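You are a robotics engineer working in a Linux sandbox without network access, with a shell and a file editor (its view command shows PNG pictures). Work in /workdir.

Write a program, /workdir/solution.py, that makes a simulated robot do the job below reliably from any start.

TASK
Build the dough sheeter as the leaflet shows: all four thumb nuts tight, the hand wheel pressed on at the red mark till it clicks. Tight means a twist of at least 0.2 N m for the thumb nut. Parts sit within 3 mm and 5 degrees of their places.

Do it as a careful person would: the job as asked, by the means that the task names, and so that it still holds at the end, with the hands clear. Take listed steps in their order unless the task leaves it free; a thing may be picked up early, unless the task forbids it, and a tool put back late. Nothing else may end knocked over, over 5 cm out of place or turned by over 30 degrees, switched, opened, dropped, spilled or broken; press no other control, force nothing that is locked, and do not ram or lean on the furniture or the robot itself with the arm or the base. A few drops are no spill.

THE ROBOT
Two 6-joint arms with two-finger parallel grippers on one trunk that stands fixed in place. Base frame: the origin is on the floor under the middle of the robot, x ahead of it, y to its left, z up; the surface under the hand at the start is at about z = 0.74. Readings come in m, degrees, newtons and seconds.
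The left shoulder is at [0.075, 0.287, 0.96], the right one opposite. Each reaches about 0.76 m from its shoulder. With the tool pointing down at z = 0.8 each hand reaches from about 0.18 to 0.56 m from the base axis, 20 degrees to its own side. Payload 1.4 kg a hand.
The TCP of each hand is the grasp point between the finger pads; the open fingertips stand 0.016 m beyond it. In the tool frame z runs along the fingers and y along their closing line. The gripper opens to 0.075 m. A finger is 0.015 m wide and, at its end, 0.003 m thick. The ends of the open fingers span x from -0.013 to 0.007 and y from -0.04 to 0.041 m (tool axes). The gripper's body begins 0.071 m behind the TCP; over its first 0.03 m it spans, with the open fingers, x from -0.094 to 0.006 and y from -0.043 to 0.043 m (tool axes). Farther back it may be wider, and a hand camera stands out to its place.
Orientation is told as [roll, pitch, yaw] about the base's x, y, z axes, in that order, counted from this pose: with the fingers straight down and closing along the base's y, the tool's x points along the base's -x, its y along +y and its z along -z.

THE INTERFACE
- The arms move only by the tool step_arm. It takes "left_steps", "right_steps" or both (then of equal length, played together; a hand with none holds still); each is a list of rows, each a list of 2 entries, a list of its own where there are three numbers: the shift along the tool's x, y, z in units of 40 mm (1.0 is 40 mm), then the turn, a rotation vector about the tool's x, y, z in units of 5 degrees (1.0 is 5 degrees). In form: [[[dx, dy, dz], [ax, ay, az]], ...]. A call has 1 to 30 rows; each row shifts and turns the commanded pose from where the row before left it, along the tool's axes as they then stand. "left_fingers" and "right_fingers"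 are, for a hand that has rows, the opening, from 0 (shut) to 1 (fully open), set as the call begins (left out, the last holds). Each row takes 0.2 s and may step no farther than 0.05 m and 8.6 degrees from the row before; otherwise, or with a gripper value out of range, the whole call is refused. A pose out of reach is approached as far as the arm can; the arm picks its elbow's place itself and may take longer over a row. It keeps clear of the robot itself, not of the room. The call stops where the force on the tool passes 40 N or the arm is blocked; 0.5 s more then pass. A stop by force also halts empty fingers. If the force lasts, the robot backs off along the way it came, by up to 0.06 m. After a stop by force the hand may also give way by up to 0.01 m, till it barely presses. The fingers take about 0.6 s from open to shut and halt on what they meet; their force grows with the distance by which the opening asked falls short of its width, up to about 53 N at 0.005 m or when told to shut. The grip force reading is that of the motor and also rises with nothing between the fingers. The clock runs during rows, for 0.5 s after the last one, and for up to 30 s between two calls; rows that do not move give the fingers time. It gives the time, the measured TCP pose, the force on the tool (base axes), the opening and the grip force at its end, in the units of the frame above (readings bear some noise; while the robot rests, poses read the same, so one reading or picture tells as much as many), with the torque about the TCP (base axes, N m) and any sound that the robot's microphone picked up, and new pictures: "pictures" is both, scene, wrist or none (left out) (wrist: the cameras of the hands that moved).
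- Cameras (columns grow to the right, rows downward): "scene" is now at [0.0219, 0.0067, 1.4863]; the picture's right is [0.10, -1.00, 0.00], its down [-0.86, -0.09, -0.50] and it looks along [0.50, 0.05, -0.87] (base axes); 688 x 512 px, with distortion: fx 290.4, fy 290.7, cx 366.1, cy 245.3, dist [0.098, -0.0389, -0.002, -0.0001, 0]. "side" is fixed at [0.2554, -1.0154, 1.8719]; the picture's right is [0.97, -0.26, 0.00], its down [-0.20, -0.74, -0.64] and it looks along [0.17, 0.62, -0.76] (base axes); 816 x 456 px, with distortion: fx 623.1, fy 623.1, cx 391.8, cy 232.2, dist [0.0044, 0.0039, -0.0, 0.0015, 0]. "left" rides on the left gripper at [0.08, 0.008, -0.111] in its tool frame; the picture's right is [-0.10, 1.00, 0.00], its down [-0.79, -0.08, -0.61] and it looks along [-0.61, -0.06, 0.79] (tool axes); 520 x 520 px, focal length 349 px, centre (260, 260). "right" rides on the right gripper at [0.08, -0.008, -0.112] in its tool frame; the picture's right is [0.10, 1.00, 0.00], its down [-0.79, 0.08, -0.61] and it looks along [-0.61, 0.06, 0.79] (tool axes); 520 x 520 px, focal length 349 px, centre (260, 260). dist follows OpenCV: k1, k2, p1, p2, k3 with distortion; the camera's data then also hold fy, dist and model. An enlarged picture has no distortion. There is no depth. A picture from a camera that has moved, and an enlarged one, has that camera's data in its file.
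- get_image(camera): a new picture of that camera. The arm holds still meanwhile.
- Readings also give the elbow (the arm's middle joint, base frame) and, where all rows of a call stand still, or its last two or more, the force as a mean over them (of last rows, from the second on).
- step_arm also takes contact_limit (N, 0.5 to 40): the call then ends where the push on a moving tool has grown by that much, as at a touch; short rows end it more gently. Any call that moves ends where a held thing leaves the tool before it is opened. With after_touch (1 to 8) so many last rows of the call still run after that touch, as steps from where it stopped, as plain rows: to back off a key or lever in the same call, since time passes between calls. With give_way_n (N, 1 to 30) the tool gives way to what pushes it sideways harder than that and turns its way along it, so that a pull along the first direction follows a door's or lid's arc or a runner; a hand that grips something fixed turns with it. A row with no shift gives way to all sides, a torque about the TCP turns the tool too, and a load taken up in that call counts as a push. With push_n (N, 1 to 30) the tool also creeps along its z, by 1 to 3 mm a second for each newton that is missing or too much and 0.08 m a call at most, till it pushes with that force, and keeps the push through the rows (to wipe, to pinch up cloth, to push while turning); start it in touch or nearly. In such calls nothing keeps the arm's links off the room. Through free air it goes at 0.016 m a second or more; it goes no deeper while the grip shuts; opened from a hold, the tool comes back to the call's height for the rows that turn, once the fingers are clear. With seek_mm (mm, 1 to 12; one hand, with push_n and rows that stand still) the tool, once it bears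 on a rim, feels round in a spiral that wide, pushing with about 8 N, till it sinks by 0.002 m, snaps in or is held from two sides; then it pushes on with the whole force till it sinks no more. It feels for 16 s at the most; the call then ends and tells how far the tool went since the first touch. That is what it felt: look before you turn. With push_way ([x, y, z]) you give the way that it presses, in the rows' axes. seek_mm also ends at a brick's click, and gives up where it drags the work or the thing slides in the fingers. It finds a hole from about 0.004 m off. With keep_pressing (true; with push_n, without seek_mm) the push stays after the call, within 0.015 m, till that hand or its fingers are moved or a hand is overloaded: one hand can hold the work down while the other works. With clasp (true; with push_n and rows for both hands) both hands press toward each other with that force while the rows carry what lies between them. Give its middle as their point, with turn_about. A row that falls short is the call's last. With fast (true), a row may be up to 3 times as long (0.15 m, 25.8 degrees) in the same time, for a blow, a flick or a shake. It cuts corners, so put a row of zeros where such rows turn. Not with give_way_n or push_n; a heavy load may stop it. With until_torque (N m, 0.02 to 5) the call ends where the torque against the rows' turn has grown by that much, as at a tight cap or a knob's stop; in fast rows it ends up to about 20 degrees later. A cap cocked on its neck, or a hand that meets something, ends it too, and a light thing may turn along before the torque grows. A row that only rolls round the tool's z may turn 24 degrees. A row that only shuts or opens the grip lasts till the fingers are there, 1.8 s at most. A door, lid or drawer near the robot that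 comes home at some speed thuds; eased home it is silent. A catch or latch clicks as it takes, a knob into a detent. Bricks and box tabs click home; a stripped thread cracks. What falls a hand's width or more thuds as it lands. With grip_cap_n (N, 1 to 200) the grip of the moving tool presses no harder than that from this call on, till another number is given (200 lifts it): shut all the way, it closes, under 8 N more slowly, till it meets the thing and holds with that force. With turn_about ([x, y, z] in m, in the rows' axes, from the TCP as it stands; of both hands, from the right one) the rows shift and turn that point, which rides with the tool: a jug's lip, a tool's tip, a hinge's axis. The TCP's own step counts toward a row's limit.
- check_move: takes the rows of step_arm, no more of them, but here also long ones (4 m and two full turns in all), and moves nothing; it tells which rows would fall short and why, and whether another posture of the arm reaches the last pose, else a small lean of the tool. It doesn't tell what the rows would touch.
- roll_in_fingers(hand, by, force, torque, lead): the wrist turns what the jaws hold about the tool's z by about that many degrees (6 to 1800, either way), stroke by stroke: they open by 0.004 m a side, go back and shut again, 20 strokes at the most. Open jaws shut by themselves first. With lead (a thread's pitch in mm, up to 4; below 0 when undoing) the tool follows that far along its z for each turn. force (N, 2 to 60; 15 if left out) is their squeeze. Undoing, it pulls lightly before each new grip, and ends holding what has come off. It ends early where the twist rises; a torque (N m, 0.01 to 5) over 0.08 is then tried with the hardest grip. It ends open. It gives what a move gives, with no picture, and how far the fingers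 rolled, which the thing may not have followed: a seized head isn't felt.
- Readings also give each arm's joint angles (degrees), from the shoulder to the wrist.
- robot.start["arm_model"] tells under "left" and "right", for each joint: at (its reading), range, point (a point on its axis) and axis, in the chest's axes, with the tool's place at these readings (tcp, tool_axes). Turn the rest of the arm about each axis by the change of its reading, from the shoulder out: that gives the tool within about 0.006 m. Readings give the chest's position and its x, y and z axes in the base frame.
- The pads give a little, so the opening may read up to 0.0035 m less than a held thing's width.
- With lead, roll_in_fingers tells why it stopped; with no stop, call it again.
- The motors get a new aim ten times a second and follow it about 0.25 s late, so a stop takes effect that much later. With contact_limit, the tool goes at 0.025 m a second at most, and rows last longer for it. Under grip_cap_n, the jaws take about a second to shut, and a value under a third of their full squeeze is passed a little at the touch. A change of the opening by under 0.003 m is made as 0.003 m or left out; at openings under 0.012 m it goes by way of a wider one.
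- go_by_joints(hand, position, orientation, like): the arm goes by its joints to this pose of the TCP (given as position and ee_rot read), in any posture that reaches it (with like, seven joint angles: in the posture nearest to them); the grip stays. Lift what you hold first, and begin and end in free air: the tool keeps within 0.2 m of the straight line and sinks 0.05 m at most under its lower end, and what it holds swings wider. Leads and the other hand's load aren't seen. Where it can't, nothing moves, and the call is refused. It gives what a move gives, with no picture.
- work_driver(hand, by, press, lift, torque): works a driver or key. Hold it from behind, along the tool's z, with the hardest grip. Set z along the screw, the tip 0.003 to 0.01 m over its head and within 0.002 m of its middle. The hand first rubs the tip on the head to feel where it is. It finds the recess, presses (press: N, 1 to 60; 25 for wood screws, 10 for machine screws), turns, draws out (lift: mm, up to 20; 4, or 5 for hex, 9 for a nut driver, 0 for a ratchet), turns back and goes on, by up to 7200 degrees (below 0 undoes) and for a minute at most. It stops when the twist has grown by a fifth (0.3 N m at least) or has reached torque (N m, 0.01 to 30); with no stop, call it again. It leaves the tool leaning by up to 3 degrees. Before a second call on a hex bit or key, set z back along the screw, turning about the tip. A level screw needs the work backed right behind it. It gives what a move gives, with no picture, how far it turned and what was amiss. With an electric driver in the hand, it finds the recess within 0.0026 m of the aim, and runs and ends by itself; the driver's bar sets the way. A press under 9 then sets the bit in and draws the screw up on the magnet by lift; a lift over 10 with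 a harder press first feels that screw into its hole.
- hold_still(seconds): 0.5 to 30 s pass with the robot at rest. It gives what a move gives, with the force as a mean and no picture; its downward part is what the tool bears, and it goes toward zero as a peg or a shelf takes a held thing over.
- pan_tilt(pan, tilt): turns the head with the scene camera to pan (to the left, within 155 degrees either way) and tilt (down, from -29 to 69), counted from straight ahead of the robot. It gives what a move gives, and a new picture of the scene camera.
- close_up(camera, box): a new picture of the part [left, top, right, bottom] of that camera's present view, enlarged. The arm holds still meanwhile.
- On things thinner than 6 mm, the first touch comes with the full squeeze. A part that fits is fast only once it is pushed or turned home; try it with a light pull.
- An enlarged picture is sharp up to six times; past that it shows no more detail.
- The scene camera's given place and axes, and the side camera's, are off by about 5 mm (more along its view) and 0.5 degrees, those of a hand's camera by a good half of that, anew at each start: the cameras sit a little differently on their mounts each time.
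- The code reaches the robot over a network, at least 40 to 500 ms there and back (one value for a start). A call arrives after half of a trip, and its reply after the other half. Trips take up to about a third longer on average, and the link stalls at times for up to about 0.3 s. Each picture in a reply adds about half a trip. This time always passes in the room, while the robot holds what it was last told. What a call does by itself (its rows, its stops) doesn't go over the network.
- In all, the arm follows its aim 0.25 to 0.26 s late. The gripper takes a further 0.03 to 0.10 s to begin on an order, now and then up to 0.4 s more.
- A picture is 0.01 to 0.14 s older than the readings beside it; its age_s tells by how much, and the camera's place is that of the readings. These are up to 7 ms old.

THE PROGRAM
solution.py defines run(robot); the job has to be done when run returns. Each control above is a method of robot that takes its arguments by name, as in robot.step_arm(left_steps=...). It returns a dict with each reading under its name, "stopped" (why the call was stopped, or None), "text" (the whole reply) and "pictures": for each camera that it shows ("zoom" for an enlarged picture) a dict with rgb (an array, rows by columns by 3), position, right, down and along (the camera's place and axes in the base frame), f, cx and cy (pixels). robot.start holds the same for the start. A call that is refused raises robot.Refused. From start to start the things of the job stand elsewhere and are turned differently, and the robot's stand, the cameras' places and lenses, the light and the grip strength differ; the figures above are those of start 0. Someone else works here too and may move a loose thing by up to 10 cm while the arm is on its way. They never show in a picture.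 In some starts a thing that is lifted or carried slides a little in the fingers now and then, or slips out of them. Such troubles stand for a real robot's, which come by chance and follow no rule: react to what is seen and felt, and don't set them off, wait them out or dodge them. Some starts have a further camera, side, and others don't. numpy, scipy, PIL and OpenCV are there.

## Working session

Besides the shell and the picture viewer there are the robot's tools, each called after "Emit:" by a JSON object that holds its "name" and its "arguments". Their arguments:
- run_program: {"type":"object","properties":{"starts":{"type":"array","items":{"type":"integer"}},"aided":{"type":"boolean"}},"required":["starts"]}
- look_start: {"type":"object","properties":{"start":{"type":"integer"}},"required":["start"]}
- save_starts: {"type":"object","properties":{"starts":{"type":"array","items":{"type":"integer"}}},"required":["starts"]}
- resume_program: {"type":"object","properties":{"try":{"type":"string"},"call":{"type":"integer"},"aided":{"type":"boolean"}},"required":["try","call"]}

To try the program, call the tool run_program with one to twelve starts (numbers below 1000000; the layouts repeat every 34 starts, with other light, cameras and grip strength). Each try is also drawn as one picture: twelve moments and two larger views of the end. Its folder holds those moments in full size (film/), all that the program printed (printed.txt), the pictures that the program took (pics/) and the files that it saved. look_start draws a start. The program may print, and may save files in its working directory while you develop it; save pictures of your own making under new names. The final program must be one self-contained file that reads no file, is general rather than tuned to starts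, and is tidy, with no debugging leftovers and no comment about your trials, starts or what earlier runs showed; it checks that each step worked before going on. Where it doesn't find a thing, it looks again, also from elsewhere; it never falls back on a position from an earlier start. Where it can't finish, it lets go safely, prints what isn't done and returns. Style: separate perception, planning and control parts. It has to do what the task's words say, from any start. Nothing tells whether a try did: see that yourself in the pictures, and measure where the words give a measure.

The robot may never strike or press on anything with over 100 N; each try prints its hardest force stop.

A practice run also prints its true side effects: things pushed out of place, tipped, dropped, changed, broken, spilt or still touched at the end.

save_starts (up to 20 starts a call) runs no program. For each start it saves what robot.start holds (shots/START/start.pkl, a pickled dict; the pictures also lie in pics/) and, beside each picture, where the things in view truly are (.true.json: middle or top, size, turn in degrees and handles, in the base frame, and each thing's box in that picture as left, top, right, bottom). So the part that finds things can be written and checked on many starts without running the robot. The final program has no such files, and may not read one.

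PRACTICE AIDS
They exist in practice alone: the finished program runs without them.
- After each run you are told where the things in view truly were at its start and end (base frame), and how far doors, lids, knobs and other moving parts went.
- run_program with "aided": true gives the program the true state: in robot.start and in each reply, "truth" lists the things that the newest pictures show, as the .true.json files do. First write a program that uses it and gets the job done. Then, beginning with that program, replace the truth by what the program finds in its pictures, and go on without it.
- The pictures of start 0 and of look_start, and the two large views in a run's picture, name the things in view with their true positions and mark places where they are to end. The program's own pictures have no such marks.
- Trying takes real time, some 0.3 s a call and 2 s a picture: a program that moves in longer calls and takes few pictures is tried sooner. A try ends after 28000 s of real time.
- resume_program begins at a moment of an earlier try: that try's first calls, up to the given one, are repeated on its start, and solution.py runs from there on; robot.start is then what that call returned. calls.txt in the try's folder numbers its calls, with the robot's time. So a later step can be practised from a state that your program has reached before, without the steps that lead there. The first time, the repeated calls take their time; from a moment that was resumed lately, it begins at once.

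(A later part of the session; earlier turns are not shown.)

```bash
cd /workdir; sed -n 330,582p src/g_plan.py
```

```text
        return 0, *angles, *(-angle for angle in angles)

    def lays(self, rot, tips=(0,)):
        """For each grasp, the cost and the pose with which the part can be laid on the table on the face that rot gives.

        It may be let go tipped by one of the angles tips.
        """
        kind = self.part.kind
        tipped = [(abs(tip), grounded(kind, turns_about(axis, tip * DEG) @ rot)) for tip in tips for axis in range(1 + bool(tip))]
        alike = SPOKES if kind == 'wheel' and rot[2, 2] == 1 else ALIKE[kind][::max(len(ALIKE[kind]) // 4, 1)]
        poses = all_of(np.array([pose for _, pose in tipped]), alike)
        tools, hand = poses[:, None] @ self.poses, hand_points('left', 50)
        hand = hand[(np.abs(hand[:, 1]) < 26 * MM) & (hand[:, 1] > 20 * MM) | (hand[:, 0] > 0.06)]
        heights = tools[..., 2, :3].astype(np.float32) @ hand.T.astype(np.float32) + tools[..., 2, 3:].astype(np.float32)
        body = heights[..., hand[:, 2] < -0.04].min(-1)
        costs = np.where((heights.min(-1) > 0.3 * MM) & (body > 4 * MM) & (np.abs(tools[..., 2, 1]) < 0.18), 0.008 / np.maximum(body, MM), np.inf)
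        costs += 0.08 * np.repeat([tip for tip, _ in tipped], len(alike))[:, None]
        return costs.min(0), poses[costs.argmin(0)]

    def spot_costs(self, spots, usable, lays, count=10):
        """Rough costs of each spot with the best few grasps of each hand: (hand, grasp number, tool poses, costs)."""
        options = []
        for hand, costs in usable.items():
            costs = costs + lays[0]
            for g in np.argsort(costs)[:min(count, np.isfinite(costs).sum())]:
                poses = spots @ (lays[1][g] @ self.poses[g])
                options.append((hand, g, poses, self.reach_costs(hand, poses, LIFT * UP) + costs[g]))
        return options

    def refine(self, options, rows):
        """The best of the options at some of the spots, now with regard to the things around them."""
        costs = np.array([option[3][rows] for option in options])
        for row, (hand, g, poses, _) in zip(costs, options):
            open_ = np.isfinite(row)
            row[open_] += self.crowd_costs(hand, poses[rows][open_], np.full(open_.sum(), self.widths[g] + FINGER_GAP))[0]
        return costs.min(0), costs.argmin(0)

    def by_way_of_table(self, picks, onward, rot, shun=None):
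        """The leg that lays the part, on the face that rot gives, on the spot from which it goes on best."""
        spots, way = self.free_spots()
        way += 1.5 * np.linalg.norm(spots[:, :2, 3] - self.part.at[:2], axis=1)
        if shun is not None:
            away = np.linalg.norm(spots[:, None, :2, 3] - shun[:, :2], axis=2).min(1) > 0.11 + self.part.shape.high[0]
            spots, way = spots[away], way[away]
        lays = self.lays(rot, self.tips(rot) if self.part.askew else (0,))
        first = self.spot_costs(spots, {hand: pick[0] for hand, pick in picks.items()}, lays)
        second = self.spot_costs(spots, onward, self.lays(rot))
        if not first or not second:
            return None
        rough = np.min([option[3] for option in first], 0) + np.min([option[3] for option in second], 0)
        order = np.argsort(rough + way)[:np.isfinite(rough).sum()]
        rows = np.r_[order[:40], thinned(order[40:], 120)].astype(int)
        if not len(rows):
            return None
        (there, choice), (further, _) = self.refine(first, rows), self.refine(second, rows)
        costs = there + further + way[rows]
        best = np.argmin(costs)
        hand, g = first[choice[best]][:2]
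        return Leg(costs[best] + 2, hand, self.grasps[g], picks[hand][1][g], spots[rows[best]] @ lays[1][g], 0, False)

    def resting_place(self, hand):
        """A pose on a free spot in which a hand can lay the part down by the planner's only grasp, or None."""
        held = {hand: (np.zeros(1), [self.part.pose])}
        legs = (self.by_way_of_table(held, {hand: np.zeros(1)}, rot) for _, rot in FACES[self.part.kind])
        return next((leg.goal for leg in legs if leg), None)

    def easing_leg(self, goal):
        """The leg for a part that is on the studs above goal already; it is let go where it is taken."""
        legs = []
        for hand in SIDE:
            costs, lying = self.picks(hand, self.part.pose)
            g = np.argmin(costs)
            legs.append(Leg(costs[g], hand, self.grasps[g], lying[g], goal, max(self.part.at[2] - goal[2, 3], 0), True))
        return cheapest(legs)

    def next_leg(self, seat, shun=None):
        """The first leg of the best way to the seat, or None where no hand can take the part.

        With shun, the leg only takes the part well away from these points.
        """
        picks = {hand: self.picks(hand, self.part.pose) for hand in SIDE}
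        mounts = {hand: self.mounts(hand, seat) for hand in SIDE}
        legs = []
        for hand in SIDE if shun is None else ():
            (take, lying), (put, goals, drops) = picks[hand], mounts[hand]
            g = np.argmin(take + put)
            legs.append(Leg(take[g] + put[g], hand, self.grasps[g], lying[g], goals[g], drops[g], True))
        onward = {hand: mount[0] + self.costs for hand, mount in mounts.items()}
        least = min(costs.min() for costs in onward.values()) + min(pick[0].min() for pick in picks.values())
        if cheapest(legs) is None or cheapest(legs).cost > least + 2.5 and self.part.kind not in ROLLERS:
            legs.append(self.by_way_of_table(picks, onward, np.eye(3), shun))
        faces, turns = FACES[self.part.kind], nearest_rest(self.part.kind, self.part.pose)[0]
        for count in range(1, turns + 1):
            if cheapest(legs) is None:
                nearer = np.min([self.lays(rot, self.tips(rot))[0] for less, rot in faces if less < count], 0) + self.costs
                legs += [self.by_way_of_table(picks, dict.fromkeys(SIDE, nearer), rot, shun) for same, rot in faces if same == count]
        return cheapest(legs)


def cheapest(plans, limit=np.inf):
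    return min((plan for plan in plans if plan and plan.cost < limit), key=lambda plan: plan.cost, default=None)


Glance = collections.namedtuple('Glance', 'cost hand joints')


def plan_glance(world, arms, point, height, eyes):
    """A posture, with the fingers above height, from which a hand's camera sees a point from another side than the eyes."""
    terrain, glances = Terrain(world.standing()), []
    rots = np.array([tool_turned(yaw * DEG, tilt * DEG) for yaw in range(0, 360, 20) for tilt in (-20, 0, 20, 40)])
    poses = np.vstack([frames(point - rots @ (0, 0, 1) * (height + more - point[2]) / -rots[:, 2:, 2], rots) for more in (0, 0.04, 0.08)])
    for hand, arm in arms.items():
        q, room = arm.model.joints_for(poses)
        rows = np.flatnonzero(room > 0.3)
        for k in rows[terrain.hand_lifts(arm.model, q[rows], FULL_OPENING)[:, -1] <= 0] if len(rows) else ():
            eye, ball = (poses[k] @ arm.eye.mount)[:3, 3], point + 15 * MM * BALL[::4] * (1, 1, 0.3)
            hidden = np.any([part.shape.hides(carry(inverse(part.pose), eye), carry(inverse(part.pose), ball)) for part in world.standing()], 0)
            alike = max(unit(eye - point) @ unit(other - point) for other in eyes)
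            cost = 4 * hidden.mean() + 8 * max(alike - 0.75, 0) + 8 * np.linalg.norm(eye - point) + 1 - min(room[k], 1) + 0.7 * (not arm.calibrated)
            glances.append(Glance(cost, hand, q[k]))
    return cheapest(glances)


# A stroke for screwing: the hand, the tool's pose on the nut at its start, the angle by which it then turns clockwise,
# and the angle per row at which the open fingers go back without brushing the nut.
Stroke = collections.namedtuple('Stroke', 'cost hand start angle step')
NUT_OPENING, NUT_PINCH = 41 * MM, 24.4 * MM


def plan_stroke(planner, top, preferred):
    """The longest easy stroke with which a hand can turn the planner's nut down its stud, from the point top."""
    step, strokes = 10, []
    yaws = spins(2, range(0, -360, -step))
    for hand, grasp in itertools.product(SIDE, planner.grasps):
        poses = frame(top - THREAD_LENGTH * UP) @ yaws @ grasp.pose
        costs = planner.reach_costs(hand, poses, (THREAD_LENGTH + 0.015) * UP, sway=2)
        rows = np.flatnonzero(np.isfinite(costs))
        costs[rows] += planner.crowd_costs(hand, poses[rows], np.full(len(rows), NUT_OPENING))[0]
        costs, back = np.tile(costs, 2), 20 * DEG / max(1, np.arccos(-grasp.pose[2, 2]) / (14 * DEG))
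        for first, count in itertools.product(rows, range(4, 21, 2)):
            cost = costs[first:first + count + 1].max() + grasp.cost + 150 / (count * step) + 0.3 * (hand != preferred)
            strokes.append(Stroke(cost, hand, yaws[first] @ grasp.pose, count * step * DEG, back))
    return cheapest(strokes)


# A pull: the shut fingers are set down behind an edge of a part or on its top, with the tool at start, pressed down
# with a force and drawn along way; the part is then expected at goal.
Pull = collections.namedtuple('Pull', 'cost hand start press way goal')
PULL_STEP, PULL_STEPS = 10 * MM, 10
HOOK_PRESS, TOP_PRESS, SAG_PER_NEWTON = 3, 8, 4.5 * MM
SMALL_PARTS = ('block', 'spacer', 'clamp', 'nut', 'wheel')


def catches_on(planner, hand):
    """The ways in which the shut fingers can catch the planner's part: cost, tool pose, press, direction, point caught."""
    part, own = planner.part, Terrain([planner.part])
    skin = carry(part.pose, part.shape.sparse_skin)
    low, high = skin[:, :2].min(0) - 0.025, skin[:, :2].max(0) + 0.025
    tips = np.array([(x, y, TABLE_Z) for x in np.arange(low[0], high[0], 4 * MM) for y in np.arange(low[1], high[1], 4 * MM)])
    tips = thinned(tips[own.maps[-1][own.cells(tips)] > TABLE_Z], 1000)
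    tops = own.maps[0][own.cells(tips[:, None] + 6 * MM * BALL)]
    fingers = hand_points(hand, 0)[hand_points(hand, 0)[:, 2] > -0.03]
    outward = np.arctan2(*(part.at - arm_root(hand))[1::-1])
    for out, roll in itertools.product((15, 35, 44, 50, 54), (-95, 95)):
        rot = rot_z(outward) @ rot_y(-out * DEG) @ rot_z(roll * DEG) @ TOOL_DOWN
        points = fingers @ rot.T
        tip = points[points[:, 2] < points[:, 2].min() + 1.5 * MM].mean(0)
        points = tips[:, None] + points - tip
        rest = np.maximum(np.maximum(own.lifts(points), planner.terrain.lifts(points))[:, 1] - Terrain.MARGINS[1], 0)
        points[..., 2] += rest[:, None]
        poses = frames(tips - tip + rest[:, None] * UP, rot)
        costs = 0.3 * planner.reach_costs(hand, poses, least=0)
        on_top = (np.abs(tops - TABLE_Z - rest[:, None]).max(1) < MM) & (out <= 50)
        for turn in range(-180, 180, 30) if out < 20 else range(-45, 46, 15):
            way, across = rot_z(outward + np.pi + turn * DEG)[:, :2].T
            moved = [points + 0.01 * way + side * across for side in (0, -5 * MM, 5 * MM)]
            bites = [own.maps[0][own.cells(p)] - p[..., 2] for p in moved]
            hooked = np.min([bite.max(1) for bite in bites], 0) > 3.5 * MM
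            for k in np.flatnonzero(np.isfinite(costs) & hooked):
                yield costs[k] + 0.2 * abs(np.sin(turn * DEG)), poses[k], HOOK_PRESS, way, moved[0][k][bites[0][k] > MM].mean(0)
            for k in np.flatnonzero(np.isfinite(costs) & on_top & ~hooked & (turn == 0)):
                yield costs[k] + 1.5, poses[k], TOP_PRESS, way, tips[k]


def trailing(part, ways, catches):
    """The poses that a part takes step by step when it is drawn along the table by each of these points."""
    skin = carry(part.pose, part.shape.sparse_skin)
    centre = skin.mean(0)
    spread = np.linalg.norm((skin - centre)[:, :2], axis=1).mean() ** 2
    places, yaws, poses = np.tile(centre, (len(ways), 1)), np.zeros(len(ways)), []
    for _ in range(PULL_STEPS):
        levers = np.cross(UP, np.einsum('nij,nj->ni', turns_about(2, yaws), catches - centre))
        offside = (levers * ways).sum(1)
        turns = PULL_STEP * (offside - np.clip(offside, -3 * MM, 3 * MM)) / (spread + (levers ** 2).sum(1))
        places, yaws = places + PULL_STEP * ways - turns[:, None] * levers, yaws + turns
        poses.append(frames(places, turns_about(2, yaws)) @ shifted(part.pose, -centre))
    return np.stack(poses, 1)


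def plan_pull(planner):
    """The pull that best brings the planner's part to where a hand can take it."""
    part, terrain, pulls = planner.part, planner.terrain, []
    skin = thinned(part.shape.sparse_skin, 120)

    def crowding(poses):
        points = skin @ np.swapaxes(poses[..., :3, :3], -1, -2) + poses[..., None, :3, 3]
        return (terrain.lifts(points) > 0).mean(-1)

    for hand in SIDE:
        catches = thinned(np.array(list(catches_on(planner, hand)), object), 400)
        if not len(catches):
            continue
        ease, starts, presses, ways, points = (np.array(list(column)) for column in catches.T)
        goals = trailing(part, ways, points)
        turned = np.abs(np.arctan2(*np.moveaxis((goals @ inverse(part.pose))[..., 1::-1, 0], -1, 0)))
        crowd = crowding(goals)
        blocked = np.logical_or.accumulate((crowd > max(crowding(part.pose), 0.5)) | (turned > 50 * DEG), 1)
        k, n = np.nonzero(~blocked & (np.arange(PULL_STEPS) > 0))
        room = np.max([model.joints_for(goals[k, n, None] @ thinned(planner.poses, 40))[1].max(1) for model in planner.models.values()], 0)
        costs = ease[k] - np.minimum(room, 1.2) + 1.5 * crowd[k, n] + 0.06 * n + 0.5 * turned[k, n]
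        order = np.argsort(costs)
        for best in np.r_[order[:25], thinned(order[25:len(order) // 2], 45)].astype(int):
            way = ways[k[best]] * PULL_STEP * (n[best] + 1)
            path = np.array([shifted(starts[k[best]], share * way + 3 * MM * UP) for share in np.linspace(0, 1, 5)])
            cost = planner.reach_costs(hand, path[-1:], least=0)[0]
            if np.isfinite(cost):
                cost = costs[best] + 0.5 * planner.crowd_costs(hand, path, np.zeros(len(path)), sag=SAG_PER_NEWTON * presses[k[best]])[0].max()
            if np.isfinite(cost):
                cost += 0.4 * min(7, *(planner.picks(other, goals[k[best], n[best]])[0].min() for other in SIDE))
            pulls.append(Pull(cost, hand, starts[k[best]], int(presses[k[best]]), way, goals[k[best], n[best]]))
    return cheapest(pulls)


def plan_clearing(world, models, part, seat, cost):
    """A loose part that keeps another one from its seat, and a leg that takes it away; cost is that of pulling the other."""
    loose = [other for other in world.standing(but=part) if other.state == 'loose' and other.kind in SMALL_PARTS]
    loose.sort(key=lambda other: np.linalg.norm(other.at - part.at))
    for without in [[other] for other in loose[:3]] + [loose] * bool(loose):
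        planner = Planner(world, models, part, without)
        leg = planner.next_leg(seat)
        if leg:
            lane = np.array([part.at, leg.goal[:3, 3]][:2 - leg.final])
        elif cheapest([plan_pull(planner)], cost - 2):
            lane = np.linspace(part.at, min(map(arm_root, SIDE), key=lambda root: np.linalg.norm(root - part.at)), 12)[:6]
        else:
            continue
        distances = [np.linalg.norm((lane - other.at)[:, :2], axis=1).min() for other in without]
        other = without[np.argmin(distances)]
        if min(distances) < 0.11 + other.shape.high[0]:
            move = Planner(world, models, other).next_leg(next(seat for seat in leaflet_steps() if seat.kind == other.kind), lane)
            if move:
                return other, move
    return None
```

```bash
cd /workdir; grep -n "SETBACK" runs/040_start6/log.txt | head -3; n=$(grep -n "SETBACK" runs/040_start6/log.txt | head -1 | cut -d: -f1); sed -n "$((n-42)),$((n+8))p" runs/040_start6/log.txt | cut -c1-190
```

```text
179:SETBACK in lower_onto the hand met something
528:SETBACK in put_down the part slipped out of the fingers
  #96 178s(1) l n1 [404.8 179.6 817.4] [9.9 0.2 90.4] F [-1 -0 -5] T [0.00 -0.03 0.01] w39.5 g55   
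     glide [0.8 -0.7 0.8][0.2 -0.0 -0.3] left [-1.2 0.6 -0.4][0.3 0.2 0.1]
     head [-0.1 -0.1 -0.1][-0.0 0.0 -0.0] free [-1.0 -0.3 1.5] along -1.8 share 0.85 hand B0.83 c-0.4
  look33 l ok2 tool[-0.2 -0.2 -0.0][-0.1 -0.0 -0.0] grip0.85[0.0 -0.0 0.0][0.0 -0.1 -0.0] EST-TRUE[-9.7 -3.2 0.3] ray[-0.12 0.57 -0.81] tilt90 B0.87 low: 
  #99 180s(1) l n1 [403.6 179.7 817.0] [10.2 -0.1 90.5] F [2 -0 -5] T [-0.01 0.04 0.00] w39.5 g57   
     glide [-1.1 0.9 -0.3][0.3 0.2 0.1] left [0.1 0.8 0.1][0.0 -0.2 0.0]
  #100 180s(2) l n1 [403.5 180.6 816.8] [10.3 -0.1 90.6] F [1 0 -5] T [-0.02 0.02 0.00] w39.5 g57   
     glide [0.1 0.8 0.1][0.0 -0.2 0.0] left [0.2 -0.1 0.2][0.0 -0.3 -0.1]
     head [-0.1 -0.1 -0.0][-0.0 0.0 -0.0] free [-0.7 -0.3 1.2] along -1.4 share 0.87 hand B0.85 c-0.4
  look34 l ok2 tool[0.1 -0.2 -0.2][-0.0 -0.0 -0.0] grip0.87[0.0 0.0 -0.0][0.0 0.0 0.0] EST-TRUE[-9.9 -2.5 0.5] ray[-0.12 0.57 -0.81] tilt90 B0.87 low: blo0.42
  #103 183s(3) l n5 [402.1 180.8 804.9] [10.1 -0.4 90.6] F [1 -1 1] T [0.36 0.05 0.01] w39.5 g56 contact_limit=15  
     glide [0.2 0.2 -14.5][0.1 -0.2 0.0] left [1.7 -0.1 -2.7][-0.2 -0.1 0.0]
     head [-0.1 -0.9 -0.3][0.1 -0.2 -1.1] free [-1.2 -0.1 1.8] along -2.1 share 0.81 hand B0.84 c-0.3
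  look35 l ok2 tool[0.0 -1.1 0.3][0.0 -0.3 -1.1] grip0.73[0.2 -0.1 0.1][-0.0 -0.7 0.4] EST-TRUE[-10.3 -3.4 -0.1] ray[-0.10 0.58 -0.81] tilt87 B0.87 low: 
     head [0.4 -0.0 0.2][-0.1 0.0 0.8] free [-0.6 -0.1 2.1] along -2.1 share 0.91 hand B0.70 c-0.3
  look36 l ok2 tool[0.5 0.2 -0.1][0.3 0.1 1.2] grip0.85[-0.0 0.0 -0.0][0.0 -2.4 -0.6] EST-TRUE[-9.9 -3.2 -0.2] ray[-0.12 0.58 -0.81] tilt87 B0.87 low: 
  #108 186s(3) l n4 [402.2 181.9 802.7] [10.5 3.1 91.3] F [-1 -0 -1] T [0.29 0.00 0.03] w39.5 g56   
     glide [1.1 1.2 -0.8][-3.6 0.0 0.2] left [1.1 0.2 1.3][-0.1 -0.4 -0.4]
  #109 187s(1) l n1 [402.6 182.3 803.0] [10.3 3.1 91.1] F [-1 -2 -2] T [0.20 -0.04 0.22] w39.5 g56   
     glide [1.1 0.2 1.3][-0.1 -0.4 -0.4] left [0.7 -0.2 1.0][-0.0 -0.2 -0.3]
  #110 188s(1) l n1 [404.1 181.6 804.2] [10.1 3.2 91.0] F [-2 0 -4] T [0.06 0.03 0.07] w39.5 g55   
     glide [0.7 -0.2 1.0][-0.0 -0.2 -0.3] left [-0.8 0.5 -0.3][0.0 0.0 -0.2]
     head [-0.1 -0.2 -0.1][0.0 -0.0 -0.1] free [-0.9 -0.5 1.6] along -1.9 share 0.91 hand B0.86 c-0.3
  look37 l ok2 tool[-0.7 0.2 -0.0][-0.1 0.1 -0.2] grip0.89[-0.0 -0.2 1.0][0.0 -4.8 -0.1] EST-TRUE[-9.6 -3.7 0.2] ray[-0.12 0.52 -0.84] tilt85 B0.87 low: 
  #113 191s(3) l n5 [404.2 180.7 806.3] [9.9 7.7 90.9] F [-0 -6 4] T [1.33 -0.33 0.02] w39.5 g56   
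     glide [-0.2 1.0 0.8][-4.6 -0.3 0.8] left [-0.3 2.0 -1.5][0.0 0.0 0.9]
  #114 192s(2) l n1 [405.2 180.2 807.4] [9.3 8.3 91.2] F [1 -7 7] T [1.71 -0.26 -0.13] w39.5 g56   
     glide [-0.3 2.0 -1.5][0.0 0.0 0.9] left [-1.3 2.5 -2.6][0.6 0.6 0.5]
  #115 193s(2) l n1 [405.1 180.7 806.9] [9.6 8.2 91.5] F [0 -9 9] T [1.93 -0.29 -0.17] w39.5 g56   
     glide [-1.3 2.5 -2.6][0.6 0.6 0.5] left [-1.2 2.0 -2.1][0.5 0.3 0.2]
     head [0.1 0.2 0.1][0.2 -0.3 -0.8] free [-0.7 -0.1 1.5] along -1.6 share 0.85 hand B0.87 c-0.3
  look38 l ok2 tool[0.1 -1.4 1.2][-0.1 -0.4 -1.0] grip0.82[-0.0 -0.0 0.5][-0.0 -1.0 0.2] EST-TRUE[-9.4 -2.8 -0.2] ray[-0.10 0.44 -0.89] tilt88 B0.87 low: 
  #118 194s(2) l n1 [405.9 181.2 807.0] [9.5 9.0 92.1] F [1 -17 15] T [3.57 -0.29 -0.52] w39.5 g56   
     glide [-1.2 3.6 -2.8][-0.3 0.7 1.6] left [-2.0 3.0 -3.0][0.5 0.9 0.9]
  #119 195s(2) l n1 [404.3 182.2 805.8] [9.5 8.8 92.1] F [1 -19 20] T [4.13 -0.31 -0.67] w39.5 g56   
     glide [-2.0 3.0 -3.0][0.5 0.9 0.9] left [-0.4 2.0 -1.7][0.3 0.8 0.9]
  #120 196s(2) l n1 [403.7 182.7 805.3] [10.4 8.8 92.8] F [0 -22 23] T [4.94 -0.48 -0.78] w39.5 g56   
     glide [-0.4 2.0 -1.7][0.3 0.8 0.9] left [0.2 1.5 -1.2][0.3 -0.1 0.3]
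     head [0.3 0.1 0.2][0.1 -0.2 -0.5] free [-0.5 0.0 1.6] along -1.5 share 0.84 hand B0.88 c-0.2
  look39 l ok2 tool[1.9 -2.6 2.7][-0.1 -0.7 -0.4] grip0.81[-0.0 -0.0 0.2][0.0 -0.5 -0.1] EST-TRUE[-9.9 -2.4 -0.3] ray[-0.11 0.43 -0.90] tilt89 B0.88 low: 
  #123 198s(3) l n1 [406.1 179.9 808.0] [9.4 9.1 92.0] F [-0 -7 12] T [2.05 -0.28 -0.14] w39.5 g56  stopped in row 1 (left hand): the force on the tool passed its limit at 40 N (the readings
     glide [-1.7 4.1 -3.7][-0.1 0.6 0.7] left [-4.0 6.8 -6.4][0.2 1.6 1.3]
SETBACK in lower_onto the hand met something
WITHDRAW
LAY_ASIDE left
  #124 201s(4) l n7 [405.8 185.8 849.6] [10.1 8.2 92.5] F [1 -0 -5] T [-0.08 -0.05 -0.04] w39.5 g56   {'stops so far': '1, the hardest at 40 N'}
     glide [0.0 0.0 50.0][0.0 0.0 0.0] left [1.3 -6.0 9.1][-0.9 -0.9 -0.4]
  #125 202s(2) l n1 [407.1 182.3 859.0] [9.1 8.3 92.3] F [1 -1 -5] T [0.03 -0.03 -0.02] w39.5 g56   {'stops so far': '1, the hardest at 40 N'}
     glide [1.3 -6.0 9.1][-0.9 -0.9 -0.4] left [0.1 -2.6 -0.1][-0.8 0.0 -0.4]
PUT_DOWN left 
  #126 209s(9) l n30 [396.3 448.7 822.4] [-0.9 8.8 -2.1] F [-2 -0 -5] T [0.03 -0.02 -0.02] w39.5 g56   {'stops so far': '1, the hardest at 40 N'}
```

```bash
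cd /workdir/dev; cat > st4.py <<'E'
import re,glob,numpy as np
rows=[];big=[]
for f in sorted(glob.glob('/workdir/runs/03[3-9]_*/log.txt')+glob.glob('/workdir/runs/0[4-9]*/log.txt')):
    L=open(f).read().split('\n'); tag=f.split('/')[-2].replace('_start','.')
    for i,l in enumerate(L):
        if l.startswith(('LOWER_ONTO','PRESS_ON')):
            name=l.split()[2]; j=i+1; prev=None; first=True; mx=0; mf=0
            while j<len(L) and not re.search(r' f=\d',L[j]) and not L[j].startswith(('SETBACK','COMPLETE')):
                m=re.search(r'F \[(.*?)\] T \[(.*?)\]',L[j])
                if m:
                    T=np.array(m[2].split(),float); F=np.array(m[1].split(),float)
                    if 'contact_limit' in L[j]:
                        if first and name in('plain','drive'): rows.append((tag,name,prev[0],T[0],T[0]-prev[0]))
                        first=False
                    elif first or name in('plain','drive'): mx=max(mx,np.linalg.norm(T)); mf=max(mf,np.linalg.norm(F))
                    prev=T
                j+=1
            big.append((mx,mf,tag,name))
for r in sorted(rows,key=lambda r:-abs(r[3]))[:22]: print('%s %s before %.2f after %.2f diff %.2f'%r)
print(sorted(big)[-12:]); print(sorted(big,key=lambda b:b[1])[-12:])
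E
python3 st4.py
```

```text
040.6 plain before 0.05 after 0.39 diff 0.34
040.6 plain before -0.02 after 0.36 diff 0.38
038.13 plain before 0.00 after -0.34 diff -0.34
040.3 plain before 0.05 after 0.30 diff 0.25
040.0 plain before 0.02 after -0.29 diff -0.31
039.10 plain before -0.02 after 0.28 diff 0.30
034.5 plain before 0.00 after 0.24 diff 0.24
040.14 drive before 0.03 after 0.21 diff 0.18
039.6 drive before 0.03 after 0.20 diff 0.17
033.5 drive before 0.03 after 0.13 diff 0.10
039.15 drive before 0.05 after 0.09 diff 0.04
034.5 drive before 0.01 after 0.06 diff 0.05
038.4 plain before 0.01 after 0.06 diff 0.05
038.4 drive before 0.04 after 0.05 diff 0.01
039.11 drive before 0.00 after 0.05 diff 0.05
039.19 plain before 0.00 after 0.05 diff 0.05
039.8 plain before 0.04 after 0.05 diff 0.01
040.16 drive before 0.04 after 0.05 diff 0.01
040.3 drive before 0.04 after 0.05 diff 0.01
034.2 plain before -0.04 after -0.04 diff 0.00
038.13 drive before 0.05 after 0.04 diff -0.01
040.7 drive before 0.03 after 0.04 diff 0.01
[(np.float64(0.09055385138137417), np.float64(1.7320508075688772), '034.1', 'lower'), (np.float64(0.09055385138137417), np.float64(2.23606797749979), '033.10', 'hand'), (np.float64(0.09273618495495703), np.float64(2.23606797749979), '040.15', 'far'), (np.float64(0.09273618495495703), np.float64(2.8284271247461903), '040.15', 'hand'), (np.float64(0.09433981132056604), np.float64(2.449489742783178), '040.14', 'upper'), (np.float64(0.09695359714832658), np.float64(6.0), '034.5', 'plain'), (np.float64(0.09797958971132713), np.float64(4.123105625617661), '034.5', 'thumb'), (np.float64(0.1004987562112089), np.float64(6.48074069840786), '034.5', 'drive'), (np.float64(0.10246950765959599), np.float64(4.58257569495584), '040.17', 'plain'), (np.float64(0.10488088481701516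), np.float64(3.605551275463989), '033.5', 'lower'), (np.float64(0.16031219541881397), np.float64(3.605551275463989), '038.18', 'roller'), (np.float64(5.024181525383016), np.float64(31.827660925679098), '040.6', 'plain')]
[(np.float64(0.07211102550927978), np.float64(6.4031242374328485), '039.8', 'plain'), (np.float64(0.0806225774829855), np.float64(6.4031242374328485), '040.16', 'drive'), (np.float64(0.08366600265340755), np.float64(6.4031242374328485), '040.3', 'drive'), (np.float64(0.07874007874011811), np.float64(6.48074069840786), '034.18', 'plain'), (np.float64(0.1004987562112089), np.float64(6.48074069840786), '034.5', 'drive'), (np.float64(0.06999999999999999), np.float64(6.6332495807108), '040.12', 'drive'), (np.float64(0.06782329983125268), np.float64(6.708203932499369), '039.19', 'drive'), (np.float64(0.08246211251235322), np.float64(6.782329983125268), '034.18', 'drive'), (np.float64(0.060000000000000005), np.float64(7.0), '040.0', 'plain'), (np.float64(0.08306623862918075), np.float64(7.3484692283495345), '039.15', 'thumb'), (np.float64(0.07141428428542851), np.float64(7.483314773547883), '033.10', 'drive'), (np.float64(5.024181525383016), np.float64(31.827660925679098), '040.6', 'plain')]
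```

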